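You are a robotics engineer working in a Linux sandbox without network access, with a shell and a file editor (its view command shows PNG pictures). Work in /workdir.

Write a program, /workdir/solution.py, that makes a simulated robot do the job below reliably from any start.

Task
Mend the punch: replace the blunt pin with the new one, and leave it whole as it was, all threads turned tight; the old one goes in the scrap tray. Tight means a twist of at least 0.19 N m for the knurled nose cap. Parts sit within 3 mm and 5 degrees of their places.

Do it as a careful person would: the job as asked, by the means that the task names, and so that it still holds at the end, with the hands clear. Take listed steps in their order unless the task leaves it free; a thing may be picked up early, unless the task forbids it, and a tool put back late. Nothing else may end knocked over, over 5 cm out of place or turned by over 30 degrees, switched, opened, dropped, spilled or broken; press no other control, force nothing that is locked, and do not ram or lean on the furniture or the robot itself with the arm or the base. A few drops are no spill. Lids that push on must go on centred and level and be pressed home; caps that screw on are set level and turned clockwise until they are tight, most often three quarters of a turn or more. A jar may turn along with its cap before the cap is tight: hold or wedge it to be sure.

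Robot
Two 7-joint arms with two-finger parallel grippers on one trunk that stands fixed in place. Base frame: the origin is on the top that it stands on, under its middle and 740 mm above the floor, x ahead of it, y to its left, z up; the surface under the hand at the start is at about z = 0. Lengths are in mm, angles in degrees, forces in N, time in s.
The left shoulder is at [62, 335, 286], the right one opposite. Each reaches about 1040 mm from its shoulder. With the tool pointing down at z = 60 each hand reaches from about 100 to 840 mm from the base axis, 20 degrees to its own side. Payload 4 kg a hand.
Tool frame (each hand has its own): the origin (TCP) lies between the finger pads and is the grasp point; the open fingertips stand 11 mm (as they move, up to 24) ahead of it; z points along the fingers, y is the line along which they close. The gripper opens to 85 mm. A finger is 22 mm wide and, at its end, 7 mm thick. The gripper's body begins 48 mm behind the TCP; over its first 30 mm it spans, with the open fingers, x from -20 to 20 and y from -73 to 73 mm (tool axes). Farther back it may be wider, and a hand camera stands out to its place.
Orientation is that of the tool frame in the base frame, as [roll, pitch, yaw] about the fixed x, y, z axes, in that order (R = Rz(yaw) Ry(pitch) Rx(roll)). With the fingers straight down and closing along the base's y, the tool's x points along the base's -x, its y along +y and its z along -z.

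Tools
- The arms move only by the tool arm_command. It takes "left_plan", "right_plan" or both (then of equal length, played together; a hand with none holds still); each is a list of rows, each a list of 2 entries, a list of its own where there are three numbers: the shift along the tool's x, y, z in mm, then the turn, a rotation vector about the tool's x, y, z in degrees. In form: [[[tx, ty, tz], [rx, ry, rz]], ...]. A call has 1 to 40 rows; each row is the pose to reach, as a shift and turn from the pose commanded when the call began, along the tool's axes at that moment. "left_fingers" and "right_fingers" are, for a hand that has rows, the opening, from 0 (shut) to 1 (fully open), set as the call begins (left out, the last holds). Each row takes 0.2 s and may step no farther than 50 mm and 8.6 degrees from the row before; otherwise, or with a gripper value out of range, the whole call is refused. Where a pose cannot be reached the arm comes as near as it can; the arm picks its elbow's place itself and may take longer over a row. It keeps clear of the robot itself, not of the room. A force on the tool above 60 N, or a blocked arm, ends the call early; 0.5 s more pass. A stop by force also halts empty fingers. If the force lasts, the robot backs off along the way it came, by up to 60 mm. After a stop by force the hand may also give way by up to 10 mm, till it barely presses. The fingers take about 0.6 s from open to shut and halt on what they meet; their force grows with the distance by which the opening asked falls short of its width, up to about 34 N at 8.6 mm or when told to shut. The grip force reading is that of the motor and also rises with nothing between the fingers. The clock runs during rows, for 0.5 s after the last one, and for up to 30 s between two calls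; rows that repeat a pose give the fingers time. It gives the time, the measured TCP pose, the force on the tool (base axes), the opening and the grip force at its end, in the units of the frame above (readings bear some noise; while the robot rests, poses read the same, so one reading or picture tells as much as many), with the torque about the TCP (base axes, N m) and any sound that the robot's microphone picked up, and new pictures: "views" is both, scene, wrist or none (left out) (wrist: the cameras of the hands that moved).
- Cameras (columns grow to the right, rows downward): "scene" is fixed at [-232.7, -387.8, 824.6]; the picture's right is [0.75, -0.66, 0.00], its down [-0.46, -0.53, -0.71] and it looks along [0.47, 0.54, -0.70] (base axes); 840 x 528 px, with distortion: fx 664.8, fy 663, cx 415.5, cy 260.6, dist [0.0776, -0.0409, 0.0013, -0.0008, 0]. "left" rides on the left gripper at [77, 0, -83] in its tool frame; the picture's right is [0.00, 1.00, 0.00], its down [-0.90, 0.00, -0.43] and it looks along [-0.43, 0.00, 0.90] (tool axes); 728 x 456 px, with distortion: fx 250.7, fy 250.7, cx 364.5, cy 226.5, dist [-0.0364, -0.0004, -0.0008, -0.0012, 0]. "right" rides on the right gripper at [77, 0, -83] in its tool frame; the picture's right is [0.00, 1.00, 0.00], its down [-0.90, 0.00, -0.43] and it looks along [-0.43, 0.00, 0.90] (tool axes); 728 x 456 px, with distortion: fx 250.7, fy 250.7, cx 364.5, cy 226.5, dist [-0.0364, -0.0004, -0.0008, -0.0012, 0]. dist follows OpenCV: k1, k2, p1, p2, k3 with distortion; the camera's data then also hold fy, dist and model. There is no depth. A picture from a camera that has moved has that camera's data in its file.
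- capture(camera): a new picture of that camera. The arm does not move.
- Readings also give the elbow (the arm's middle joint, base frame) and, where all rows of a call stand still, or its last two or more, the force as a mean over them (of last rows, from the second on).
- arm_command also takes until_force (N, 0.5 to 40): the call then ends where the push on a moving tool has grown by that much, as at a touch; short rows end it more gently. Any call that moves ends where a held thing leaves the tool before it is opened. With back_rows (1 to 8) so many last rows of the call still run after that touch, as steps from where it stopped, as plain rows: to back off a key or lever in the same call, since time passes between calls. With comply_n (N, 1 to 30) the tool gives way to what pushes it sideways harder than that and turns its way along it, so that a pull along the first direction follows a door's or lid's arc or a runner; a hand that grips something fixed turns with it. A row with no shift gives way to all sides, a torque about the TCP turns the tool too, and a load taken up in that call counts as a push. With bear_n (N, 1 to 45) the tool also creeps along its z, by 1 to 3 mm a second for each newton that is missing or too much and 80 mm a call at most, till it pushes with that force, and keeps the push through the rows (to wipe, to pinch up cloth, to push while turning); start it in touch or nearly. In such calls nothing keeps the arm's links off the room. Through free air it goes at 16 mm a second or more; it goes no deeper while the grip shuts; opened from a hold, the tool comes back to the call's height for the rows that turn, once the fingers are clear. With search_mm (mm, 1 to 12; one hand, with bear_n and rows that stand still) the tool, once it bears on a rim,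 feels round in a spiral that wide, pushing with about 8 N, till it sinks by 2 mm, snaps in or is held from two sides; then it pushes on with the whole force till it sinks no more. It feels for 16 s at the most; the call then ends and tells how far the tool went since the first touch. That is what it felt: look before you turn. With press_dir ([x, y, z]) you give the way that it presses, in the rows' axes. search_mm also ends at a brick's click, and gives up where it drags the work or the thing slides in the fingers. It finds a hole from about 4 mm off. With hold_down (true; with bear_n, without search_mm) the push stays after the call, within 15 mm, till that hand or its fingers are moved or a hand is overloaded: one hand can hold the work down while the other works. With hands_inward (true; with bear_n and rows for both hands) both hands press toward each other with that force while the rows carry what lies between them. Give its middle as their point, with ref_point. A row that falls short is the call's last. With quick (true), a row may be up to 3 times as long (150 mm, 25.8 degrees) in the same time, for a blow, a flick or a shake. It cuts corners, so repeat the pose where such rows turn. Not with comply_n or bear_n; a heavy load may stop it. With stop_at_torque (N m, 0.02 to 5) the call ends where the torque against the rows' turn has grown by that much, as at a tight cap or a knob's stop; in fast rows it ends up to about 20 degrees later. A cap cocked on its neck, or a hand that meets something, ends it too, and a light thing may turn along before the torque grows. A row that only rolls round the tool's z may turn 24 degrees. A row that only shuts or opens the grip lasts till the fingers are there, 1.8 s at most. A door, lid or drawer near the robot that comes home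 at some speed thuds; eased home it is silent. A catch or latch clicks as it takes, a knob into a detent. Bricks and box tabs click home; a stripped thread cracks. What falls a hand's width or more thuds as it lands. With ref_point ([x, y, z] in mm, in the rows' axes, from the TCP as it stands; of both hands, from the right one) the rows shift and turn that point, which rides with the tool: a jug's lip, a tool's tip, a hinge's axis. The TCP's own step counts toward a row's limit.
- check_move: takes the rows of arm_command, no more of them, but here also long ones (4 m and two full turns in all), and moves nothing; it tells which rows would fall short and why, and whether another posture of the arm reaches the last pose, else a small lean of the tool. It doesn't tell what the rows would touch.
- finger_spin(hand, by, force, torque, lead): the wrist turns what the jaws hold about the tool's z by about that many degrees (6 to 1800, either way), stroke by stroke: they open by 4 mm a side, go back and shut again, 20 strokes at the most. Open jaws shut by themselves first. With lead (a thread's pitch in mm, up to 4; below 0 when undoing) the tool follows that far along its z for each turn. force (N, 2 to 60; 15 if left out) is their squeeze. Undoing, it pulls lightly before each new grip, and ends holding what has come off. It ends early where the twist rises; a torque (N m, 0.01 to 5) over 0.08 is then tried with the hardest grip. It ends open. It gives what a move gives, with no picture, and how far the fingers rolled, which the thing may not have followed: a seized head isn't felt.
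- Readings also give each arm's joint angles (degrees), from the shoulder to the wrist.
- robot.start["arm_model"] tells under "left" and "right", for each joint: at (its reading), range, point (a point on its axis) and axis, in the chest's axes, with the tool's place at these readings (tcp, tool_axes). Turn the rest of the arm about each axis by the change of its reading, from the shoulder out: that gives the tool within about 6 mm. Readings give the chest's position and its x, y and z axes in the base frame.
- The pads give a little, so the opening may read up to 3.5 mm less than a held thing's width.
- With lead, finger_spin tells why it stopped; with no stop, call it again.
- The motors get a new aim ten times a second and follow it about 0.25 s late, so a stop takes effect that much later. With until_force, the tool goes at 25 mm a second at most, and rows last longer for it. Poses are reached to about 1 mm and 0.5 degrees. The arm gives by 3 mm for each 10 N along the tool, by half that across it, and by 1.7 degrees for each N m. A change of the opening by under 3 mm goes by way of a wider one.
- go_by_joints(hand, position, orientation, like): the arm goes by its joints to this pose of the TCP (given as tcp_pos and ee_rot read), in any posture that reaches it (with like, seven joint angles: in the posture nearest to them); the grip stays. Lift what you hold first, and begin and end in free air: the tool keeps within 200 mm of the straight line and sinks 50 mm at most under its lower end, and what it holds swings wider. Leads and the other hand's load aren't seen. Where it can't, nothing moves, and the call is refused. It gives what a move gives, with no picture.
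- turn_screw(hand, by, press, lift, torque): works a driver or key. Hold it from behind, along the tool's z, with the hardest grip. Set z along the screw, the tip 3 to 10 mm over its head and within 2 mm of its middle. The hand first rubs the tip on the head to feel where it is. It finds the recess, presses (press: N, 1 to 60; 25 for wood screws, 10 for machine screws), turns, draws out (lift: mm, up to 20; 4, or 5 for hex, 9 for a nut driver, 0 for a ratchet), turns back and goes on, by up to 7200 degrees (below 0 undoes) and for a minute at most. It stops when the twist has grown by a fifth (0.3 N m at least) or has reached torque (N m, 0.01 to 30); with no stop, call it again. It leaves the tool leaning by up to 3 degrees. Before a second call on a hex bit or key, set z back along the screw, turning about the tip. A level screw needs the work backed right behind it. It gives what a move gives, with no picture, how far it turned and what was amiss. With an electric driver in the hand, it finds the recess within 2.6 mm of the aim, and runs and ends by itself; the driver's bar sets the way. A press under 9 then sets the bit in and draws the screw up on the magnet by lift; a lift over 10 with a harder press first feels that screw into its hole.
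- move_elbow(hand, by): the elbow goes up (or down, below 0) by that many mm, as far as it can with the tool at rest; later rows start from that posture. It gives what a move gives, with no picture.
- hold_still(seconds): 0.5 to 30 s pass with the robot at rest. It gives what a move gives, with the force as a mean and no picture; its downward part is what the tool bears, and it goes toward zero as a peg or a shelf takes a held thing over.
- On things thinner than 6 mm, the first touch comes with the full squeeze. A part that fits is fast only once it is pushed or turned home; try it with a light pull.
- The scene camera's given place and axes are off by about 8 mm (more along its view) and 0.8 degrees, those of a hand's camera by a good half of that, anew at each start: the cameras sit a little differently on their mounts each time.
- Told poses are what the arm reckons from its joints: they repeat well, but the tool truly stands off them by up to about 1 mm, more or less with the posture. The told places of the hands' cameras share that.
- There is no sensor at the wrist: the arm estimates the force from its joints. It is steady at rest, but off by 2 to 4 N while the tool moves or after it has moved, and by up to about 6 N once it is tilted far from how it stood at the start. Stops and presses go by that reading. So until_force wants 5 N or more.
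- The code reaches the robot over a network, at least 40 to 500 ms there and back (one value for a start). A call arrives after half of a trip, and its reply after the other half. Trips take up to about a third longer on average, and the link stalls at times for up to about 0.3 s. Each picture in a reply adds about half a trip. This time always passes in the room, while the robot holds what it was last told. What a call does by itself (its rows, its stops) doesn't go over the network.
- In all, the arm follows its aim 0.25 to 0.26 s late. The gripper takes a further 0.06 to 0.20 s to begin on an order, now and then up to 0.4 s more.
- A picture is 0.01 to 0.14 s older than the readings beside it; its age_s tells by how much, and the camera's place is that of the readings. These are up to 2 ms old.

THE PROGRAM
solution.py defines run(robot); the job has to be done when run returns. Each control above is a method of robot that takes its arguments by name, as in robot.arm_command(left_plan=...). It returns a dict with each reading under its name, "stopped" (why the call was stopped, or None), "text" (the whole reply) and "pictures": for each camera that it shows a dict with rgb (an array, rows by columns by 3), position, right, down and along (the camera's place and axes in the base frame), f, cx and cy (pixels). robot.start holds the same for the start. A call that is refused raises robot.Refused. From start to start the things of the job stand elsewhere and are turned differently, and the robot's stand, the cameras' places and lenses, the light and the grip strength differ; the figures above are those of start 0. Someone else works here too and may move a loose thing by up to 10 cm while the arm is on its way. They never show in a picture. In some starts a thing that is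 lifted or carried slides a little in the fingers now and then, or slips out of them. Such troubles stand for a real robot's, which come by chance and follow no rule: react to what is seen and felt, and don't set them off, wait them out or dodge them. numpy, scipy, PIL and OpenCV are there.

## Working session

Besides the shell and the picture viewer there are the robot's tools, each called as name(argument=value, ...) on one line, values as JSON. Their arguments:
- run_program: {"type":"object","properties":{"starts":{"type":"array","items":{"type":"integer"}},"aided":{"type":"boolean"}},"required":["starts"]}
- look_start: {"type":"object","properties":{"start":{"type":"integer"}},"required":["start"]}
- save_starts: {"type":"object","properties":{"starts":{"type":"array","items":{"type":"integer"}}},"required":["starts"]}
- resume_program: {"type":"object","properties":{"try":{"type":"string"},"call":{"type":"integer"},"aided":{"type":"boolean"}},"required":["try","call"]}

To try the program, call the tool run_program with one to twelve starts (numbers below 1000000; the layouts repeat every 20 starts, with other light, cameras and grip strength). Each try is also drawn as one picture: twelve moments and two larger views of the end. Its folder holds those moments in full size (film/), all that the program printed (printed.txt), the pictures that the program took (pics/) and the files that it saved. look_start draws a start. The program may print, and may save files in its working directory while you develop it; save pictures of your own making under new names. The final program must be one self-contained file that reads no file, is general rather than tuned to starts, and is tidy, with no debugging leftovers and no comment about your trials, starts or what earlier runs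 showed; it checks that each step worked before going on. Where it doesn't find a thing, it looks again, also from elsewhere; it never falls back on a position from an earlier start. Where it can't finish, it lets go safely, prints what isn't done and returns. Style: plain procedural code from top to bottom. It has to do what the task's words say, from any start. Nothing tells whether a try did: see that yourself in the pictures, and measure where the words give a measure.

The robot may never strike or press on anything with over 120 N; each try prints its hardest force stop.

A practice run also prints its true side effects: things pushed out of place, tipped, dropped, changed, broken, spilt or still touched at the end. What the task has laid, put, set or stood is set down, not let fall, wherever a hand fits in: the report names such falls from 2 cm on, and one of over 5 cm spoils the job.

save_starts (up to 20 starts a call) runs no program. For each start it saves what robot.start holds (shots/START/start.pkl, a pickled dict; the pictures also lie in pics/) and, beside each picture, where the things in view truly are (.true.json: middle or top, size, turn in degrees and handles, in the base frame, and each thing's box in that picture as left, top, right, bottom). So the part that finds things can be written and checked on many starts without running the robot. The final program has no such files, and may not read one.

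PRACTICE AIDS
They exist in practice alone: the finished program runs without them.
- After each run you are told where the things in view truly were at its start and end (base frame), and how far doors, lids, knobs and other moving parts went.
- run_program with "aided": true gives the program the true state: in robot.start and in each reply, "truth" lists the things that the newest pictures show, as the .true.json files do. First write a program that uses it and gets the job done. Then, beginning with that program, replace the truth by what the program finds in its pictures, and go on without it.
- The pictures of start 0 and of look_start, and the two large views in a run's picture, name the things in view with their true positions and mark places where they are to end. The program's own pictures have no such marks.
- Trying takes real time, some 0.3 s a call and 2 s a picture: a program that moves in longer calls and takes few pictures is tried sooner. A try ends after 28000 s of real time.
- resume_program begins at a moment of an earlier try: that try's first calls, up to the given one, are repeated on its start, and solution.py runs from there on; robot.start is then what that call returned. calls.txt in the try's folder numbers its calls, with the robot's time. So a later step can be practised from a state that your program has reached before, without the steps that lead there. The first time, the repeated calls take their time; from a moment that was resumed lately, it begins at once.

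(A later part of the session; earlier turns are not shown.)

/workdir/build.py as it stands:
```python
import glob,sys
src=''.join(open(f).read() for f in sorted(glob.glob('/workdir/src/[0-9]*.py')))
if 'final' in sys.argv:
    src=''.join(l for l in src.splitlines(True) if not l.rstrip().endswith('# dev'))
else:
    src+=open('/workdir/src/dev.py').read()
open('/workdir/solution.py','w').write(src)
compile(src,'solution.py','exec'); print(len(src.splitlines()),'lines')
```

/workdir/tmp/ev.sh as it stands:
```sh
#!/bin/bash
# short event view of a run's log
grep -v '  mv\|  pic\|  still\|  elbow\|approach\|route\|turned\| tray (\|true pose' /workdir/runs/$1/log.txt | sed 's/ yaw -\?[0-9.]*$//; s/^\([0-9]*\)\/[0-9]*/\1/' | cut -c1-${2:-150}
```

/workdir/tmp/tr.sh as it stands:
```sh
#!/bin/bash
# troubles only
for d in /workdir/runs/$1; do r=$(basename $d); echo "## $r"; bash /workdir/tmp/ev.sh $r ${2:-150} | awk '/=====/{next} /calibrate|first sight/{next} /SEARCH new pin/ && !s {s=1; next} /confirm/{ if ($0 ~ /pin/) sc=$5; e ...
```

run_program(starts=[291,311,331,280,281,282,283,284,285,286,287,288], aided=true)

```text
start 291: the program ran to its end; ended at 590 s after 324 calls; force stops 0; side effects: none; picture: runs/032_start291/film.png
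truly, at the start (base frame, mm): new pin middle [482.0, -3.0, 40.0], turned -97.0 degrees; knurled nose cap middle [470.0, -97.0, 94.0], turned 0.0 degrees; blunt pin middle [470.0, -97.0, 97.0], turned 0.0 degrees; scrap tray top [710.0, -72.0, 4.0], turned 0.0 degrees; marking punch leaflet middle [452.0, 187.0, 133.0], turned -8.0 degrees; scrap tray middle [710.0, -72.0, 14.0], turned 0.0 degrees
truly, at the end (base frame, mm): new pin middle [470.0, -97.0, 97.0], turned -98.0 degrees; knurled nose cap middle [470.0, -97.0, 94.0], turned 180.0 degrees; blunt pin middle [701.0, -70.0, 13.0], turned -83.0 degrees; scrap tray top [710.0, -72.0, 4.0], turned 0.0 degrees; marking punch leaflet middle [452.0, 187.0, 133.0], turned -8.0 degrees; scrap tray middle [710.0, -72.0, 14.0], turned 0.0 degrees
The punch is mended and the old pin is in the scrap tray.

start 311: the program ran to its end; ended at 555 s after 274 calls; force stops 0; side effects: none; picture: runs/032_start311/film.png
truly, at the start (base frame, mm): new pin middle [482.0, -3.0, 40.0], turned -97.0 degrees; knurled nose cap middle [470.0, -97.0, 94.0], turned 0.0 degrees; blunt pin middle [470.0, -97.0, 97.0], turned 0.0 degrees; scrap tray top [710.0, -72.0, 4.0], turned 0.0 degrees; marking punch leaflet middle [452.0, 187.0, 133.0], turned -8.0 degrees
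truly, at the end (base frame, mm): new pin middle [470.0, -97.0, 97.0], turned -98.0 degrees; knurled nose cap middle [470.0, -97.0, 94.0], turned -180.0 degrees; blunt pin middle [707.0, -71.0, 13.0], turned -81.0 degrees; scrap tray top [710.0, -72.0, 4.0], turned 0.0 degrees; marking punch leaflet middle [452.0, 187.0, 133.0], turned -8.0 degrees; scrap tray middle [710.0, -72.0, 14.0], turned 0.0 degrees
The punch is mended and the old pin is in the scrap tray.

start 331: the program ran to its end; ended at 614 s after 284 calls; force stops 0; side effects: none; picture: runs/032_start331/film.png
truly, at the start (base frame, mm): new pin middle [482.0, -3.0, 40.0], turned -97.0 degrees; knurled nose cap middle [470.0, -97.0, 94.0], turned 0.0 degrees; blunt pin middle [470.0, -97.0, 97.0], turned 0.0 degrees; scrap tray top [710.0, -72.0, 4.0], turned 0.0 degrees; marking punch leaflet middle [452.0, 187.0, 133.0], turned -8.0 degrees; scrap tray middle [710.0, -72.0, 14.0], turned 0.0 degrees
truly, at the end (base frame, mm): new pin middle [470.0, -97.0, 97.0], turned -97.0 degrees; knurled nose cap middle [470.0, -97.0, 94.0], turned -177.0 degrees; blunt pin middle [708.0, -70.0, 13.0], turned -82.0 degrees; scrap tray top [710.0, -72.0, 4.0], turned 0.0 degrees; marking punch leaflet middle [452.0, 187.0, 133.0], turned -8.0 degrees; scrap tray middle [710.0, -72.0, 14.0], turned 0.0 degrees
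The punch is mended and the old pin is in the scrap tray.

start 280: the program ran to its end; ended at 565 s after 266 calls; force stops 0; side effects: none; picture: runs/032_start280/film.png
truly, at the start (base frame, mm): new pin middle [112.0, 82.0, 40.0], turned -89.0 degrees; knurled nose cap middle [203.0, 80.0, 94.0], turned -90.0 degrees; blunt pin middle [203.0, 80.0, 97.0], turned -90.0 degrees; scrap tray top [228.0, -160.0, 4.0], turned -90.0 degrees; marking punch leaflet middle [528.0, 160.0, 133.0], turned -95.0 degrees; scrap tray middle [228.0, -160.0, 14.0], turned -90.0 degrees
truly, at the end (base frame, mm): new pin middle [203.0, 80.0, 97.0], turned -89.0 degrees; knurled nose cap middle [203.0, 80.0, 94.0], turned 91.0 degrees; blunt pin middle [229.0, -159.0, 13.0], turned -180.0 degrees; scrap tray top [228.0, -160.0, 4.0], turned -90.0 degrees; scrap tray middle [228.0, -160.0, 14.0], turned -90.0 degrees; marking punch leaflet middle [528.0, 160.0, 133.0], turned -95.0 degrees
The punch is mended and the old pin is in the scrap tray.

start 281: the program ran to its end; ended at 525 s after 296 calls; force stops 0; side effects: none; picture: runs/032_start281/film.png
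truly, at the start (base frame, mm): new pin middle [188.0, -89.0, 40.0], turned -91.0 degrees; knurled nose cap middle [153.0, -20.0, 94.0], turned -90.0 degrees; blunt pin middle [153.0, -20.0, 97.0], turned -90.0 degrees; scrap tray top [178.0, -260.0, 4.0], turned -90.0 degrees; marking punch leaflet middle [494.0, -79.0, 133.0], turned -92.0 degrees
truly, at the end (base frame, mm): new pin middle [153.0, -20.0, 97.0], turned -91.0 degrees; knurled nose cap middle [153.0, -20.0, 94.0], turned 66.0 degrees; blunt pin middle [193.0, -256.0, 13.0], turned 4.0 degrees; scrap tray top [178.0, -260.0, 4.0], turned -90.0 degrees; scrap tray middle [178.0, -260.0, 14.0], turned -90.0 degrees; marking punch leaflet middle [494.0, -79.0, 133.0], turned -92.0 degrees
The punch is mended and the old pin is in the scrap tray.

start 282: the program ran to its end; ended at 599 s after 302 calls; force stops 0; side effects: none; picture: runs/032_start282/film.png
truly, at the start (base frame, mm): new pin middle [256.0, 208.0, 40.0], turned 126.0 degrees; knurled nose cap middle [203.0, -20.0, 94.0], turned -90.0 degrees; blunt pin middle [203.0, -20.0, 97.0], turned -90.0 degrees; scrap tray top [228.0, -260.0, 4.0], turned -90.0 degrees; marking punch leaflet middle [617.0, 113.0, 133.0], turned -85.0 degrees; scrap tray middle [228.0, -260.0, 14.0], turned -90.0 degrees
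truly, at the end (base frame, mm): new pin middle [203.0, -20.0, 97.0], turned 126.0 degrees; knurled nose cap middle [203.0, -20.0, 94.0], turned 44.0 degrees; blunt pin middle [231.0, -256.0, 13.0], turned 180.0 degrees; scrap tray top [228.0, -260.0, 4.0], turned -90.0 degrees; scrap tray middle [228.0, -260.0, 14.0], turned -90.0 degrees
The punch is mended and the old pin is in the scrap tray.

start 283: the program ran to its end; ended at 503 s after 290 calls; force stops 0; side effects: none; picture: runs/032_start283/film.png
truly, at the start (base frame, mm): new pin middle [265.0, -2.0, 40.0], turned 69.0 degrees; knurled nose cap middle [253.0, -70.0, 94.0], turned -90.0 degrees; blunt pin middle [253.0, -70.0, 97.0], turned -90.0 degrees; scrap tray top [278.0, -310.0, 4.0], turned -90.0 degrees; marking punch leaflet middle [558.0, -35.0, 133.0], turned -97.0 degrees; scrap tray middle [278.0, -310.0, 14.0], turned -90.0 degrees
truly, at the end (base frame, mm): new pin middle [253.0, -70.0, 97.0], turned 70.0 degrees; knurled nose cap middle [253.0, -70.0, 94.0], turned -91.0 degrees; blunt pin middle [286.0, -306.0, 13.0], turned -2.0 degrees; scrap tray top [278.0, -310.0, 4.0], turned -90.0 degrees; marking punch leaflet middle [558.0, -35.0, 133.0], turned -97.0 degrees; scrap tray middle [278.0, -310.0, 14.0], turned -90.0 degrees
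The punch is mended and the old pin is in the scrap tray.

start 284: the program ran to its end; ended at 631 s after 358 calls; force stops 0; side effects: none; picture: runs/032_start284/film.png
truly, at the start (base frame, mm): new pin middle [150.0, 95.0, 40.0], turned 11.0 degrees; knurled nose cap middle [203.0, 130.0, 94.0], turned -90.0 degrees; blunt pin middle [203.0, 130.0, 97.0], turned -90.0 degrees; scrap tray top [228.0, -110.0, 4.0], turned -90.0 degrees; marking punch leaflet middle [581.0, 144.0, 133.0], turned -94.0 degrees; scrap tray middle [228.0, -110.0, 14.0], turned -90.0 degrees
truly, at the end (base frame, mm): new pin middle [203.0, 130.0, 97.0], turned 26.0 degrees; knurled nose cap middle [203.0, 130.0, 94.0], turned 89.0 degrees; blunt pin middle [239.0, -114.0, 13.0], turned 150.0 degrees; scrap tray top [228.0, -110.0, 4.0], turned -90.0 degrees; scrap tray middle [228.0, -110.0, 14.0], turned -90.0 degrees; marking punch leaflet middle [581.0, 144.0, 133.0], turned -94.0 degrees
The punch is mended and the old pin is in the scrap tray.

start 285: the program ran to its end; ended at 542 s after 277 calls; force stops 0; side effects: none; picture: runs/032_start285/film.png
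truly, at the start (base frame, mm): new pin middle [94.0, 125.0, 40.0], turned 45.0 degrees; knurled nose cap middle [203.0, 130.0, 94.0], turned -90.0 degrees; blunt pin middle [203.0, 130.0, 97.0], turned -90.0 degrees; scrap tray top [228.0, -110.0, 4.0], turned -90.0 degrees; marking punch leaflet middle [570.0, 29.0, 133.0], turned -85.0 degrees; scrap tray middle [228.0, -110.0, 14.0], turned -90.0 degrees
truly, at the end (base frame, mm): new pin middle [203.0, 130.0, 97.0], turned 46.0 degrees; knurled nose cap middle [203.0, 130.0, 94.0], turned 88.0 degrees; blunt pin middle [221.0, -112.0, 13.0], turned 1.0 degrees; scrap tray top [228.0, -110.0, 4.0], turned -90.0 degrees; scrap tray middle [228.0, -110.0, 14.0], turned -90.0 degrees; marking punch leaflet middle [570.0, 29.0, 133.0], turned -85.0 degrees
The punch is mended and the old pin is in the scrap tray.

start 286: the program ran to its end; ended at 470 s after 265 calls; force stops 0; side effects: none; picture: runs/032_start286/film.png
truly, at the start (base frame, mm): new pin middle [155.0, 12.0, 40.0], turned -156.0 degrees; knurled nose cap middle [203.0, 80.0, 94.0], turned -90.0 degrees; blunt pin middle [203.0, 80.0, 97.0], turned -90.0 degrees; scrap tray top [228.0, -160.0, 4.0], turned -90.0 degrees; marking punch leaflet middle [557.0, -52.0, 133.0], turned -70.0 degrees; scrap tray middle [228.0, -160.0, 14.0], turned -90.0 degrees
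truly, at the end (base frame, mm): new pin middle [203.0, 80.0, 97.0], turned -157.0 degrees; knurled nose cap middle [203.0, 80.0, 94.0], turned 92.0 degrees; blunt pin middle [233.0, -160.0, 13.0], turned 143.0 degrees; scrap tray top [228.0, -160.0, 4.0], turned -90.0 degrees; scrap tray middle [228.0, -160.0, 14.0], turned -90.0 degrees; marking punch leaflet middle [557.0, -52.0, 133.0], turned -70.0 degrees
The punch is mended and the old pin is in the scrap tray.

start 287: the program ran to its end; ended at 567 s after 272 calls; force stops 0; side effects: none; picture: runs/032_start287/film.png
truly, at the start (base frame, mm): new pin middle [286.0, 201.0, 40.0], turned -88.0 degrees; knurled nose cap middle [203.0, 130.0, 94.0], turned -90.0 degrees; blunt pin middle [203.0, 130.0, 97.0], turned -90.0 degrees; scrap tray top [228.0, -110.0, 4.0], turned -90.0 degrees; marking punch leaflet middle [555.0, 198.0, 133.0], turned -107.0 degrees; scrap tray middle [228.0, -110.0, 14.0], turned -90.0 degrees
truly, at the end (base frame, mm): new pin middle [203.0, 130.0, 97.0], turned -89.0 degrees; knurled nose cap middle [203.0, 130.0, 94.0], turned -63.0 degrees; blunt pin middle [197.0, -117.0, 13.0], turned -180.0 degrees; scrap tray top [228.0, -110.0, 4.0], turned -90.0 degrees; scrap tray middle [228.0, -110.0, 14.0], turned -90.0 degrees; marking punch leaflet middle [555.0, 198.0, 133.0], turned -107.0 degrees
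The punch is mended and the old pin is in the scrap tray.

start 288: the program ran to its end; ended at 492 s after 277 calls; force stops 0; side effects: none; picture: runs/032_start288/film.png
truly, at the start (base frame, mm): new pin middle [220.0, 51.0, 40.0], turned 156.0 degrees; knurled nose cap middle [153.0, -70.0, 94.0], turned -90.0 degrees; blunt pin middle [153.0, -70.0, 97.0], turned -90.0 degrees; scrap tray top [178.0, -310.0, 4.0], turned -90.0 degrees; marking punch leaflet middle [488.0, 10.0, 133.0], turned -104.0 degrees; scrap tray middle [178.0, -310.0, 14.0], turned -90.0 degrees
truly, at the end (base frame, mm): new pin middle [153.0, -70.0, 97.0], turned 156.0 degrees; knurled nose cap middle [153.0, -70.0, 94.0], turned 112.0 degrees; blunt pin middle [174.0, -309.0, 13.0], turned 175.0 degrees; scrap tray top [178.0, -311.0, 4.0], turned -90.0 degrees; scrap tray middle [178.0, -311.0, 14.0], turned -90.0 degrees; marking punch leaflet middle [488.0, 10.0, 133.0], turned -104.0 degrees
The punch is mended and the old pin is in the scrap tray.
```

```bash
cd /workdir; bash tmp/tr.sh '032*' 170 | grep -v posture | head -120; grep -h posture runs/032*/log.txt | sed 's/^[0-9/]* *//' | awk '{print $2,$(NF-10),$(NF-9),$(NF-8),$(NF-7),$(NF-6),$(NF-5),$(NF-4),$(NF-3),$(NF-2),$(NF-1),$NF}' | sort | uniq -c | sort -rn | head -50
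```

```text
## 032_start280
551 tight -0.03 0.41 0.06
559 tight -0.03 0.41 0.04
## 032_start281
262 in tray 0.34 ([186.1 -254.8 12.7] [0.32 0.94 -0.10]) TRUE [193.0, -256.0, 13.0] tilt 95
284 SEARCH old pin [177.0 -260.0 0.00] (24 25) ((193.0 -256.0 13.0) 95 4.0)
284 sighting old pin (0.85 [191.9 -256.0 12.7] [-0.04 0.99 -0.10]) TRUE [193.0, -256.0, 13.0] tilt 95
506 tight 0.16 0.70 0.09
520 tight 0.08 0.52 0.00
## 032_start282
112 SEARCH new pin [257.2 209.1 0.00] (16 17 18) ((256.0 208.0 40.0) 0 126.0)
112 sighting new pin (0.90 [256.8 208.6 40.0] [0.00 0.00 1.00]) TRUE [256.0, 208.0, 40.0] tilt 0
578 tight 0.16 0.70 0.21
594 tight 0.10 0.58 -0.02
## 032_start283
89 SEARCH new pin [264.4 -0.91 0.00] (16 17 18) ((265.0 -2.00 40.0) 0 69.0)
89 askew new pin 0.07 [257.0 -66.3 143.6] [0.32 0.30 0.90] TRUE [265.0, -2.0, 40.0] tilt 0
89 sighting new pin (0.80 [264.5 -1.67 40.0] [0.00 0.00 1.00]) TRUE [265.0, -2.0, 40.0] tilt 0
289 confirm new pin 0.60 [264.8 -1.97 40.0] [0.00 0.00 1.00] shift [0.30 -0.30 0.00] TRUE [265.0, -2.0, 40.0] tilt 0
492 tight 0.10 0.71 -0.06
499 tight 0.15 0.73 0.17
## 032_start284
120 SEARCH new pin [8.7 -295.2 0.00] (22) ((150.0 95.0 40.0) 0 11.0)
140 SEARCH new pin [203.0 130.4 0.00] (23 24 25) ((150.0 95.0 40.0) 0 11.0)
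140 askew new pin 0.08 [207.6 142.3 211.4] [0.19 0.09 0.98] TRUE [150.0, 95.0, 40.0] tilt 0
140 sighting new pin (0.88 [148.9 94.5 40.0] [0.00 0.00 1.00]) TRUE [150.0, 95.0, 40.0] tilt 0
355 in tray 0.66 ([236.6 -115.8 12.7] [-0.19 -0.98 -0.10]) TRUE [239.0, -114.0, 13.0] tilt 95
368 SEARCH old pin [228.0 -110.0 0.00] (34 35 36) ((239.0 -114.0 13.0) 95 150.0)
368 sighting old pin (0.96 [239.1 -112.2 12.7] [-0.29 -0.95 -0.10]) TRUE [239.0, -114.0, 13.0] tilt 95
417 SEARCH new pin [203.0 130.4 0.00] (40 41 42) ((203.0 130.0 97.0) 0 26.0)
614 tight -0.04 0.46 -0.02
626 tight 0.05 0.73 -0.01
## 032_start285
523 tight -0.02 0.52 0.01
537 tight -0.09 0.40 -0.01
## 032_start286
460 tight 0.05 0.46 0.10
466 tight -0.03 0.39 0.02
## 032_start287
296 in tray 0.31 ([208.9 -145.3 12.7] [0.28 0.96 -0.10]) TRUE [197.0, -117.0, 13.0] tilt 95
312 SEARCH old pin [228.0 -110.0 0.00] (24 25 26) ((197.0 -117.0 13.0) 95 -180.0)
312 sighting old pin (0.87 [197.4 -116.4 12.7] [0.25 -0.96 -0.10]) TRUE [197.0, -117.0, 13.0] tilt 95
552 tight -0.11 0.42 -0.10
561 tight -0.10 0.35 -0.12
## 032_start288
479 tight -0.03 0.26 -0.09
488 tight -0.05 0.41 -0.19
## 032_start291
346 DROPPED bush [346.0 -70.3 100.5]
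361 SEARCH bush [346.0 -70.3 0.00] (31 32 33) ((371.0 -104.0 8.0) 180 71.0)
361 sighting bush (1.24 [370.0 -103.4 8.0] [0.00 0.00 1.00]) TRUE [371.0, -104.0, 8.0] tilt 180
377 DROPPED bush [369.8 -104.1 96.4]
393 SEARCH bush [369.8 -104.1 0.00] (35 36 37) ((359.0 -123.0 11.0) 90 151.0)
393 sighting bush (1.11 [358.4 -121.8 11.0] [-0.49 -0.87 0.00]) TRUE [359.0, -123.0, 11.0] tilt 90
480 fit cap [1.05 -1.19 8.5]
577 tight -0.04 0.51 -0.01
586 tight -0.03 0.61 0.04
## 032_start311
540 tight -0.07 0.37 -0.13
549 tight -0.16 0.36 0.04
## 032_start331
583 tight -0.01 0.41 0.21
598 tight 0.08 0.56 0.08
608 tight 0.16 0.76 0.16
      2 left [10 16 2 80 0 84 -9] (171.9 315.0 690.9) None
      1 right [9 16 -1 80 0 84 -10] (172.0 -318.1 691.2) None
      1 right [9 15 -1 80 0 84 -10] (170.8 -319.0 692.0) None
      1 right [8 16 -2 80 1 84 -10] (173.0 -318.8 691.2) None
      1 right [8 16 -2 80 0 84 -10] (173.0 -320.2 691.0) None
      1 right [7 16 -2 80 0 84 -10] (173.0 -321.0 691.0) None
      1 right [4 -14 -4 85 8 49 -9] (-42.8 -342.0 694.1) None
      1 right [3 -14 -4 86 7 49 -9] (-43.0 -341.0 694.1) None
      1 right [3 -14 -4 85 7 49 -8] (-43.0 -340.1 694.1) None
      1 right [3 -14 -4 85 6 49 -8] (-43.1 -340.1 694.0) None
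      1 right [3 -14 -3 85 7 50 -8] (-42.8 -341.0 694.0) None
      1 right [2 -14 -4 85 6 50 -8] (-42.2 -339.0 694.0) None
      1 right [2 -14 -4 85 6 50 -7] (-41.1 -339.1 694.2) None
      1 right [2 -14 -4 85 6 49 -8] (-44.0 -338.0 693.9) None
      1 right [2 -14 -4 85 6 49 -8] (-43.1 -339.0 693.9) None
      1 right [2 -14 -4 85 6 49 -8] (-43.0 -338.9 694.1) None
      1 right [11 16 3 80 -1 84 -9] (173.0 -313.0 691.0) None
      1 right [11 16 3 80 -1 84 -8] (172.1 -312.9 691.0) None
      1 right [11 16 3 80 -1 84 -8] (171.9 -313.0 691.0) None
      1 right [11 16 3 80 -1 84 -8] (171.0 -313.9 691.2) None
      1 right [11 16 2 80 0 84 -9] (172.1 -314.0 691.0) None
      1 right [11 16 2 80 0 84 -9] (172.0 -314.2 691.1) None
      1 right [10 16 1 80 0 84 -9] (173.0 -315.8 691.0) None
      1 right [10 16 0 80 0 84 -9] (172.0 -316.9 691.2) None
      1 right [10 15 1 80 0 84 -9] (170.9 -314.9 691.2) None
      1 left [9 16 -1 80 0 84 -9] (172.9 318.0 691.0) None
      1 left [9 16 -1 80 0 84 -10] (172.1 318.0 691.1) None
      1 left [8 16 -3 80 1 84 -10] (174.0 320.0 691.1) None
      1 left [8 16 -2 80 1 84 -10] (174.0 318.8 691.0) None
      1 left [8 16 -2 80 0 84 -10] (174.0 319.9 690.9) None
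      1 left [8 16 -2 80 0 84 -10] (173.0 320.2 691.0) None
      1 left [8 16 -1 80 0 84 -10] (172.1 319.0 691.0) None
      1 left [7 16 -3 80 0 84 -10] (174.1 321.2 690.9) None
      1 left [4 -14 -3 85 8 49 -9] (-42.0 342.1 693.9) None
      1 left [3 -14 -4 85 7 49 -8] (-43.0 340.1 694.0) None
      1 left [2 -14 -4 85 6 49 -8] (-43.0 338.1 694.0) None
      1 left [2 -14 -4 85 6 49 -8] (-42.9 337.9 694.0) None
      1 left [11 16 3 80 -1 84 -8] (172.0 313.9 690.8) None
      1 left [11 16 2 80 0 84 -9] (171.9 313.9 690.9) None
      1 left [11 16 2 80 -1 84 -9] (174.1 313.1 691.0) None
      1 left [11 16 2 80 -1 84 -9] (172.0 314.0 691.1) None
      1 left [10 16 1 80 0 84 -9] (173.1 315.8 691.0) None
      1 left [10 16 1 80 0 84 -9] (172.1 316.1 691.0) None
      1 left [10 16 0 80 0 84 -9] (172.9 316.2 691.1) None
      1 left [10 15 2 80 0 84 -9] (171.0 315.0 691.9) None
```

View /workdir/runs/032_start291/film.png

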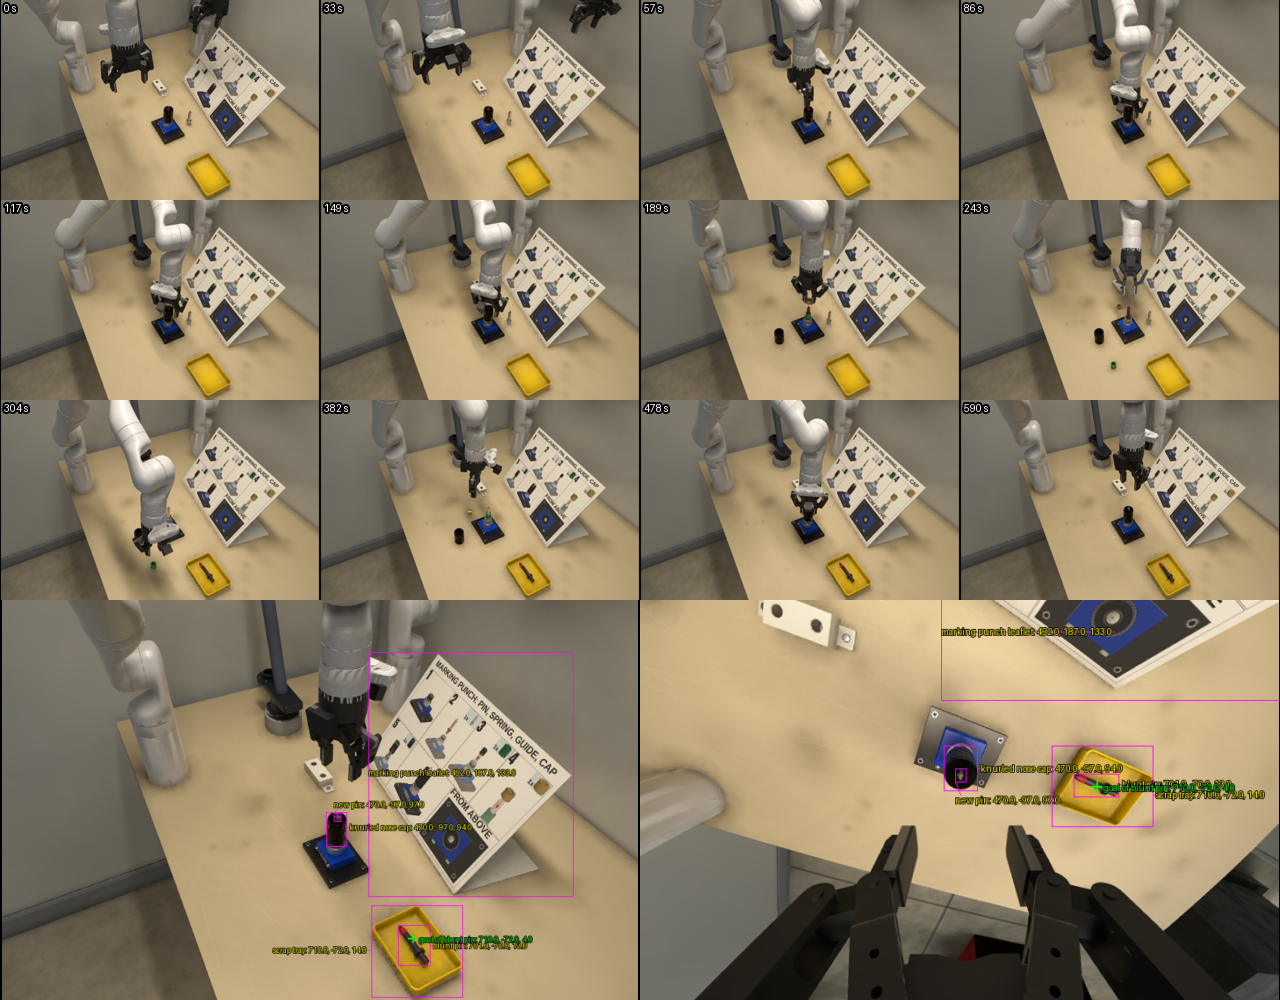

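```bash
cd /workdir && cp -r src src_v4 && echo '{"perch":0.6,"skip tighten":true}' > tmp/dev.json && python build.py
```

```text
1612 lines
```

run_program(starts=[289,290,292,293,294,295,296,297,298,299], aided=true)

```text
start 289: the program ran to its end; ended at 482 s after 232 calls; force stops 0; side effects: none; picture: runs/033_start289/film.png
truly, at the start (base frame, mm): new pin middle [145.0, 19.0, 40.0], turned 177.0 degrees; knurled nose cap middle [253.0, -20.0, 94.0], turned -90.0 degrees; blunt pin middle [253.0, -20.0, 97.0], turned -90.0 degrees; scrap tray top [278.0, -260.0, 4.0], turned -90.0 degrees; marking punch leaflet middle [528.0, -105.0, 133.0], turned -106.0 degrees; scrap tray middle [278.0, -260.0, 14.0], turned -90.0 degrees
truly, at the end (base frame, mm): new pin middle [253.0, -20.0, 97.0], turned 179.0 degrees; knurled nose cap middle [253.0, -20.0, 100.0], turned 60.0 degrees; blunt pin middle [286.0, -259.0, 13.0], turned -150.0 degrees; scrap tray top [278.0, -260.0, 4.0], turned -90.0 degrees; marking punch leaflet middle [528.0, -105.0, 133.0], turned -106.0 degrees; scrap tray middle [278.0, -260.0, 14.0], turned -90.0 degrees
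The punch is mended and the old pin is in the scrap tray.

start 290: the program ran to its end; ended at 478 s after 281 calls; force stops 0; side effects: none; picture: runs/033_start290/film.png
truly, at the start (base frame, mm): new pin middle [227.0, -87.0, 40.0], turned -170.0 degrees; knurled nose cap middle [153.0, -70.0, 94.0], turned -90.0 degrees; blunt pin middle [153.0, -70.0, 97.0], turned -90.0 degrees; scrap tray top [178.0, -310.0, 4.0], turned -90.0 degrees; marking punch leaflet middle [514.0, 45.0, 133.0], turned -93.0 degrees
truly, at the end (base frame, mm): new pin middle [153.0, -70.0, 97.0], turned 172.0 degrees; knurled nose cap middle [153.0, -70.0, 100.0], turned 68.0 degrees; blunt pin middle [181.0, -306.0, 13.0], turned 164.0 degrees; scrap tray top [178.0, -310.0, 4.0], turned -90.0 degrees; scrap tray middle [178.0, -310.0, 14.0], turned -90.0 degrees; marking punch leaflet middle [514.0, 45.0, 133.0], turned -93.0 degrees
The punch is mended and the old pin is in the scrap tray.

start 292: the program ran to its end; ended at 574 s after 345 calls; force stops 0; side effects: none; picture: runs/033_start292/film.png
truly, at the start (base frame, mm): new pin middle [82.0, -20.0, 40.0], turned 161.0 degrees; knurled nose cap middle [203.0, 30.0, 94.0], turned -90.0 degrees; blunt pin middle [203.0, 30.0, 97.0], turned -90.0 degrees; scrap tray top [228.0, -210.0, 4.0], turned -90.0 degrees; marking punch leaflet middle [534.0, -21.0, 133.0], turned -92.0 degrees; scrap tray middle [228.0, -210.0, 14.0], turned -90.0 degrees
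truly, at the end (base frame, mm): new pin middle [203.0, 30.0, 97.0], turned -42.0 degrees; knurled nose cap middle [203.0, 30.0, 100.0], turned -109.0 degrees; blunt pin middle [229.0, -204.0, 13.0], turned -6.0 degrees; scrap tray top [228.0, -210.0, 4.0], turned -90.0 degrees; scrap tray middle [228.0, -210.0, 14.0], turned -90.0 degrees; marking punch leaflet middle [534.0, -21.0, 133.0], turned -92.0 degrees
The punch is mended and the old pin is in the scrap tray.

start 293: the program ran to its end; ended at 410 s after 238 calls; force stops 0; side effects: none; picture: runs/033_start293/film.png
truly, at the start (base frame, mm): new pin middle [215.0, 133.0, 40.0], turned 166.0 degrees; knurled nose cap middle [203.0, 30.0, 94.0], turned -90.0 degrees; blunt pin middle [203.0, 30.0, 97.0], turned -90.0 degrees; scrap tray top [228.0, -210.0, 4.0], turned -90.0 degrees; marking punch leaflet middle [506.0, -81.0, 133.0], turned -84.0 degrees; scrap tray middle [228.0, -210.0, 14.0], turned -90.0 degrees
truly, at the end (base frame, mm): new pin middle [203.0, 30.0, 97.0], turned 163.0 degrees; knurled nose cap middle [203.0, 30.0, 100.0], turned 56.0 degrees; blunt pin middle [235.0, -204.0, 13.0], turned -179.0 degrees; scrap tray top [228.0, -210.0, 4.0], turned -90.0 degrees; scrap tray middle [228.0, -210.0, 14.0], turned -90.0 degrees; marking punch leaflet middle [506.0, -81.0, 133.0], turned -84.0 degrees
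The punch is mended and the old pin is in the scrap tray.

start 294: the program ran to its end; ended at 522 s after 295 calls; force stops 0; side effects: none; picture: runs/033_start294/film.png
truly, at the start (base frame, mm): new pin middle [115.0, 26.0, 40.0], turned -36.0 degrees; knurled nose cap middle [203.0, 30.0, 94.0], turned -90.0 degrees; blunt pin middle [203.0, 30.0, 97.0], turned -90.0 degrees; scrap tray top [228.0, -210.0, 4.0], turned -90.0 degrees; marking punch leaflet middle [576.0, 49.0, 133.0], turned -79.0 degrees; scrap tray middle [228.0, -210.0, 14.0], turned -90.0 degrees
truly, at the end (base frame, mm): new pin middle [203.0, 30.0, 97.0], turned -39.0 degrees; knurled nose cap middle [203.0, 30.0, 100.0], turned -80.0 degrees; blunt pin middle [226.0, -204.0, 13.0], turned -5.0 degrees; scrap tray top [228.0, -210.0, 4.0], turned -90.0 degrees; scrap tray middle [228.0, -210.0, 14.0], turned -90.0 degrees; marking punch leaflet middle [576.0, 49.0, 133.0], turned -79.0 degrees
The punch is mended and the old pin is in the scrap tray.

start 295: the program ran to its end; ended at 452 s after 250 calls; force stops 0; side effects: none; picture: runs/033_start295/film.png
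truly, at the start (base frame, mm): new pin middle [208.0, 136.0, 40.0], turned -63.0 degrees; knurled nose cap middle [253.0, -20.0, 94.0], turned -90.0 degrees; blunt pin middle [253.0, -20.0, 97.0], turned -90.0 degrees; scrap tray top [278.0, -260.0, 4.0], turned -90.0 degrees; marking punch leaflet middle [581.0, 3.0, 133.0], turned -93.0 degrees; scrap tray middle [278.0, -260.0, 14.0], turned -90.0 degrees
truly, at the end (base frame, mm): new pin middle [253.0, -20.0, 97.0], turned -59.0 degrees; knurled nose cap middle [253.0, -20.0, 100.0], turned 60.0 degrees; blunt pin middle [276.0, -254.0, 13.0], turned -3.0 degrees; scrap tray top [278.0, -260.0, 4.0], turned -90.0 degrees; scrap tray middle [278.0, -260.0, 14.0], turned -90.0 degrees; marking punch leaflet middle [581.0, 3.0, 133.0], turned -93.0 degrees
The punch is mended and the old pin is in the scrap tray.

start 296: the program ran to its end; ended at 457 s after 265 calls; force stops 0; side effects: none; picture: runs/033_start296/film.png
truly, at the start (base frame, mm): new pin middle [269.0, 168.0, 40.0], turned -120.0 degrees; knurled nose cap middle [203.0, 80.0, 94.0], turned -90.0 degrees; blunt pin middle [203.0, 80.0, 97.0], turned -90.0 degrees; scrap tray top [228.0, -160.0, 4.0], turned -90.0 degrees; marking punch leaflet middle [467.0, -39.0, 133.0], turned -99.0 degrees; scrap tray middle [228.0, -160.0, 14.0], turned -90.0 degrees
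truly, at the end (base frame, mm): new pin middle [203.0, 80.0, 97.0], turned -130.0 degrees; knurled nose cap middle [203.0, 80.0, 100.0], turned 90.0 degrees; blunt pin middle [217.0, -157.0, 13.0], turned -17.0 degrees; scrap tray top [228.0, -160.0, 4.0], turned -90.0 degrees; marking punch leaflet middle [467.0, -39.0, 133.0], turned -99.0 degrees; scrap tray middle [228.0, -160.0, 14.0], turned -90.0 degrees
The punch is mended and the old pin is in the scrap tray.

start 297: the program ran to its end; ended at 394 s after 239 calls; force stops 0; side effects: none; picture: runs/033_start297/film.png
truly, at the start (base frame, mm): new pin middle [237.0, -1.0, 40.0], turned -128.0 degrees; knurled nose cap middle [253.0, -70.0, 94.0], turned -90.0 degrees; blunt pin middle [253.0, -70.0, 97.0], turned -90.0 degrees; scrap tray top [278.0, -310.0, 4.0], turned -90.0 degrees; marking punch leaflet middle [568.0, -26.0, 133.0], turned -75.0 degrees; scrap tray middle [278.0, -310.0, 14.0], turned -90.0 degrees
truly, at the end (base frame, mm): new pin middle [253.0, -70.0, 97.0], turned -135.0 degrees; green die spring middle [252.0, -70.0, 91.0], turned -87.0 degrees; bronze guide bush middle [294.0, -43.0, 25.0], turned 18.0 degrees; knurled nose cap middle [378.0, -95.0, 29.0], turned 91.0 degrees; blunt pin middle [281.0, -305.0, 13.0], turned 2.0 degrees; scrap tray top [278.0, -310.0, 4.0], turned -90.0 degrees; scrap tray middle [278.0, -310.0, 14.0], turned -90.0 degrees; marking punch leaflet middle [568.0, -26.0, 133.0], turned -75.0 degrees
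Stopped: the bush can't be reached. Not done: fit the bush; fit the cap.

start 298: the program ran to its end; ended at 963 s after 755 calls; force stops 0; side effects: none; picture: runs/033_start298/film.png
truly, at the start (base frame, mm): new pin middle [244.0, 145.0, 40.0], turned 154.0 degrees; knurled nose cap middle [203.0, 30.0, 94.0], turned -90.0 degrees; blunt pin middle [203.0, 30.0, 97.0], turned -90.0 degrees; scrap tray top [228.0, -210.0, 4.0], turned -90.0 degrees; marking punch leaflet middle [490.0, 60.0, 133.0], turned -101.0 degrees; scrap tray middle [228.0, -210.0, 14.0], turned -90.0 degrees
truly, at the end (base frame, mm): new pin middle [203.0, 30.0, 97.0], turned 156.0 degrees; green die spring middle [202.0, 30.0, 91.0], turned -70.0 degrees; bronze guide bush middle [203.0, 30.0, 110.0], turned -116.0 degrees; knurled nose cap middle [-88.0, 289.0, 19.0], turned 156.0 degrees; blunt pin middle [241.0, -203.0, 13.0], turned -177.0 degrees; scrap tray top [228.0, -210.0, 4.0], turned -90.0 degrees; scrap tray middle [228.0, -210.0, 14.0], turned -90.0 degrees; marking punch leaflet middle [492.0, 60.0, 133.0], turned -101.0 degrees
Stopped: the cap isn't in sight. Not done: fit the cap.

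start 299: the program ran to its end; ended at 385 s after 212 calls; force stops 0; side effects: none; picture: runs/033_start299/film.png
truly, at the start (base frame, mm): new pin middle [222.0, 234.0, 9.0], turned -129.0 degrees; knurled nose cap middle [203.0, -70.0, 94.0], turned -90.0 degrees; blunt pin middle [203.0, -70.0, 97.0], turned -90.0 degrees; scrap tray top [228.0, -310.0, 4.0], turned -90.0 degrees; marking punch leaflet middle [551.0, -209.0, 133.0], turned -81.0 degrees; scrap tray middle [228.0, -310.0, 14.0], turned -90.0 degrees
truly, at the end (base frame, mm): new pin middle [427.0, 162.0, 9.0], turned 155.0 degrees; green die spring middle [228.0, 54.0, 11.0], turned -90.0 degrees; bronze guide bush middle [352.0, 54.0, 8.0], turned -83.0 degrees; knurled nose cap middle [324.0, -70.0, 29.0], turned -95.0 degrees; blunt pin middle [228.0, -309.0, 13.0], turned 1.0 degrees; scrap tray top [228.0, -311.0, 4.0], turned -90.0 degrees
Stopped: the arm didn't get where it was sent. Not done: fit the new pin; fit the spring; fit the bush; fit the cap.
```

```bash
cd /workdir && echo '{}' > tmp/dev.json; bash tmp/ev.sh 033_start299 170 | tail -30; echo; tail -22 runs/033_start299/log.txt | cut -c1-330
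```

```text
0 ===== find the punch, the tray and the new pin
12   posture right [479.7 -260.1 349.5] [10 15 2 80 -1 84 -9] (170.9 -314.9 690.9) None
20   posture left [479.5 260.2 349.7] [10 15 1 80 0 84 -9] (170.9 316.0 691.1) None
50   posture right [519.9 -299.0 640.2] [2 -14 -5 85 7 49 -8] (-42.9 -338.0 693.9) None
68 calibrate left 6 ([0.26 -1.69 6.8 0.06 0.18 0.05] [202.4 -70.9 0.00] 90.0) TRUE [203.0, -70.0, 94.0] tilt 0
68 SEARCH new pin [202.4 -70.9 0.00] (0 1 2 3 4 10 11 12 13 14 15) ((222.0 234.0 9.0) 95 -129.0)
68 first sight ((0.94 [221.7 233.3 8.7] [-0.96 0.26 -0.10]) (0.50 [304.8 174.7 8.7] [-0.05 0.99 -0.10])) TRUE [222.0, 234.0, 9.0] tilt 95
68 ===== take the cap off
171 confirm cap 1.30 [324.8 -70.9 29.0] [0.00 0.00 1.00] shift [-1.70 -0.30 0.00] TRUE [324.0, -70.0, 29.0] tilt 0
171 ===== take the bush off
200 confirm bush 1.34 [352.9 53.7 8.0] [0.00 0.00 1.00] shift [1.30 -0.30 0.00] TRUE [352.0, 54.0, 8.0] tilt 0
200 ===== take the spring off
235 confirm spring 1.30 [228.9 53.2 11.0] [0.00 0.00 1.00] shift [1.30 -0.70 0.00] TRUE [228.0, 54.0, 11.0] tilt 0
235 ===== scrap the old pin
258 DROPPED old pin [228.5 -252.8 167.5]
275 SEARCH old pin [228.5 -252.8 0.00] (22 23 24) ((255.0 -151.0 9.0) 95 -1.00)
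275 sighting old pin (1.13 [253.9 -153.3 8.7] [0.04 0.99 -0.10]) TRUE [255.0, -151.0, 9.0] tilt 95
290   posture left [479.9 259.7 350.0] [11 16 3 80 -1 84 -8] (172.3 313.0 690.9) None
305   closer old pin (1.06 [254.0 -152.6 8.7] [0.05 0.99 -0.10]) TRUE [255.0, -151.0, 9.0] tilt 95
312 confirm old pin 1.15 [253.7 -153.5 8.7] [0.05 0.99 -0.10] shift [-0.30 -0.90 0.00] TRUE [255.0, -151.0, 9.0] tilt 95
339 in tray 1.07 ([227.0 -310.9 12.7] [-0.01 1.00 -0.10]) TRUE [228.0, -309.0, 13.0] tilt 95
339 ===== fit the new pin
345 confirm new pin 0.90 [227.1 231.5 8.7] [-0.96 0.25 -0.10] shift [5.4 -1.80 0.00] TRUE [222.0, 234.0, 9.0] tilt 95
377 confirm new pin 0.82 [426.2 154.7 8.7] [-0.00 1.00 -0.10] shift [-0.70 1.00 0.00] TRUE [427.0, 162.0, 9.0] tilt 95
382 STUCK the arm didn't get where it was sent

345/20   still spring 1.15 TRUE [228.0, 54.0, 11.0] tilt 0 yaw -90.0
346/20   mv l [247.5 226.3 116.1] [-14 -15] e [-0.46 0.61 -0.45] F [0.70 -1.60 3.2] Tz -0.16 g 27.7 j [36 18 14 132 -9 46 0]  
352/20   mv l [224.5 232.2 27.5] [-14 -15] e [-0.77 -0.16 -0.49] F [-1.90 0.50 1.90] Tz 0.04 g 27.7 j [32 33 8 140 -19 23 8] {'until_force': 7.0} 
353/20   mv l [224.5 232.2 27.5] [-14 -15] e [-0.37 -0.66 -0.19] F [-1.30 -1.30 2.90] Tz -0.03 g 11.6 j [32 33 8 140 -19 23 8] {'left_fingers': 0.0} 
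355/20   mv l [224.5 232.2 35.5] [-14 -15] e [-0.37 0.54 -0.49] F [-0.90 -0.70 2.40] Tz -0.12 g 11.6 j [33 32 10 140 -18 25 8]  
357/20   mv l [246.2 226.6 119.1] [-14 -15] e [-0.97 0.28 -0.28] F [-2.40 -0.80 1.90] Tz -0.07 g 11.6 j [37 18 16 132 -9 47 0]  
357/24 approach left 62.0 [427.4 155.8 29.0] -90.0 -20.6
361/24   mv l [246.2 226.6 151.0] [-14 -15] e [-0.47 0.48 -0.24] F [-0.60 -1.40 1.80] Tz -0.13 g 11.6 j [38 13 16 129 -7 54 -3]  
364/24   mv l [427.4 155.8 151.0] [-90 -21] e [-0.37 0.90 -0.44] F [-2.00 0.00 2.10] Tz -0.14 g 11.6 j [40 32 4 98 16 64 44]  
365/24   mv l [427.4 155.8 121.0] [-90 -21] e [0.33 0.10 -0.64] F [-1.50 -0.60 2.40] Tz -0.18 g 11.6 j [40 35 4 100 16 59 43]  
365/24   pic 32 new pin believed [427.6 154.2 101.9] TRUE [427.0, 161.0, 102.0] tilt 90 yaw -179.0
370/24   mv l [427.4 155.8 41.0] [-90 -21] e [-0.87 0.40 -0.24] F [-1.70 1.00 1.20] Tz -0.06 g 11.6 j [40 43 4 103 18 48 39] {'until_force': 7.0} 
373/24   mv l [427.4 155.8 21.0] [-90 -21] e [-0.37 -0.30 7.8] F [0.20 0.70 1.10] Tz 0.02 g 11.6 j [40 45 4 103 18 47 39] {'until_force': 6} (stopped in row 9 (left hand): the force on the tool changed by as much as was asked; the commanded pose now lies on the row's line, as far along as the tool got)
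376/24   mv l [427.0 155.5 28.8] [-90 -21] e [0.00 -0.10 0.00] F [-0.50 0.40 0.50] Tz -0.03 g 28.1 j [40 45 4 103 18 47 39] {'left_fingers': 0.32941176470588235} 
377/24   mv l [427.4 122.2 118.0] [-90 -21] e [-0.65 0.54 0.23] F [-1.00 -0.90 1.50] Tz -0.13 g 28.1 j [42 37 2 96 16 62 40]  
377/24   pic 33
377/24 confirm new pin 0.82 [426.2 154.7 8.7] [-0.00 1.00 -0.10] shift [-0.70 1.00 0.00] TRUE [427.0, 162.0, 9.0] tilt 95 yaw 155.0
377/24 approach left 50.9 [426.1 186.0 24.3] -89.7 55.0
382/24   mv l [425.5 314.9 117.9] [-91 50] e [0.21 -8.4 2.10] F [0.60 0.50 -0.10] Tz 0.08 g 28.1 j [-51 47 -31 110 -28 54 138]  (the left upper arm leant on something, up to 89 N hardest press of base, trunk or arm so far: 57 N stops so far: 1 stopped in row 11 (left hand): the arm was blocked (upper arm on something outside); t
382/24 STUCK the arm didn't get where it was sent
384/24   mv l [425.7 306.5 120.0] [-91 50] e [0.00 -0.10 0.00] F [1.80 0.50 -0.60] Tz -0.06 g 60.1 j [-51 47 -31 110 -28 54 138] {'left_fingers': 0.7058823529411765} (hardest press of base, trunk or arm so far: 57 N stops so far: 1)
385/24   mv l [425.7 306.5 300.0] [-91 50] e [-0.20 -0.10 -0.20] F [1.70 0.90 -1.30] Tz -0.12 g 60.1 j [-55 27 -35 100 -31 79 123]  (hardest press of base, trunk or arm so far: 57 N stops so far: 1)
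```

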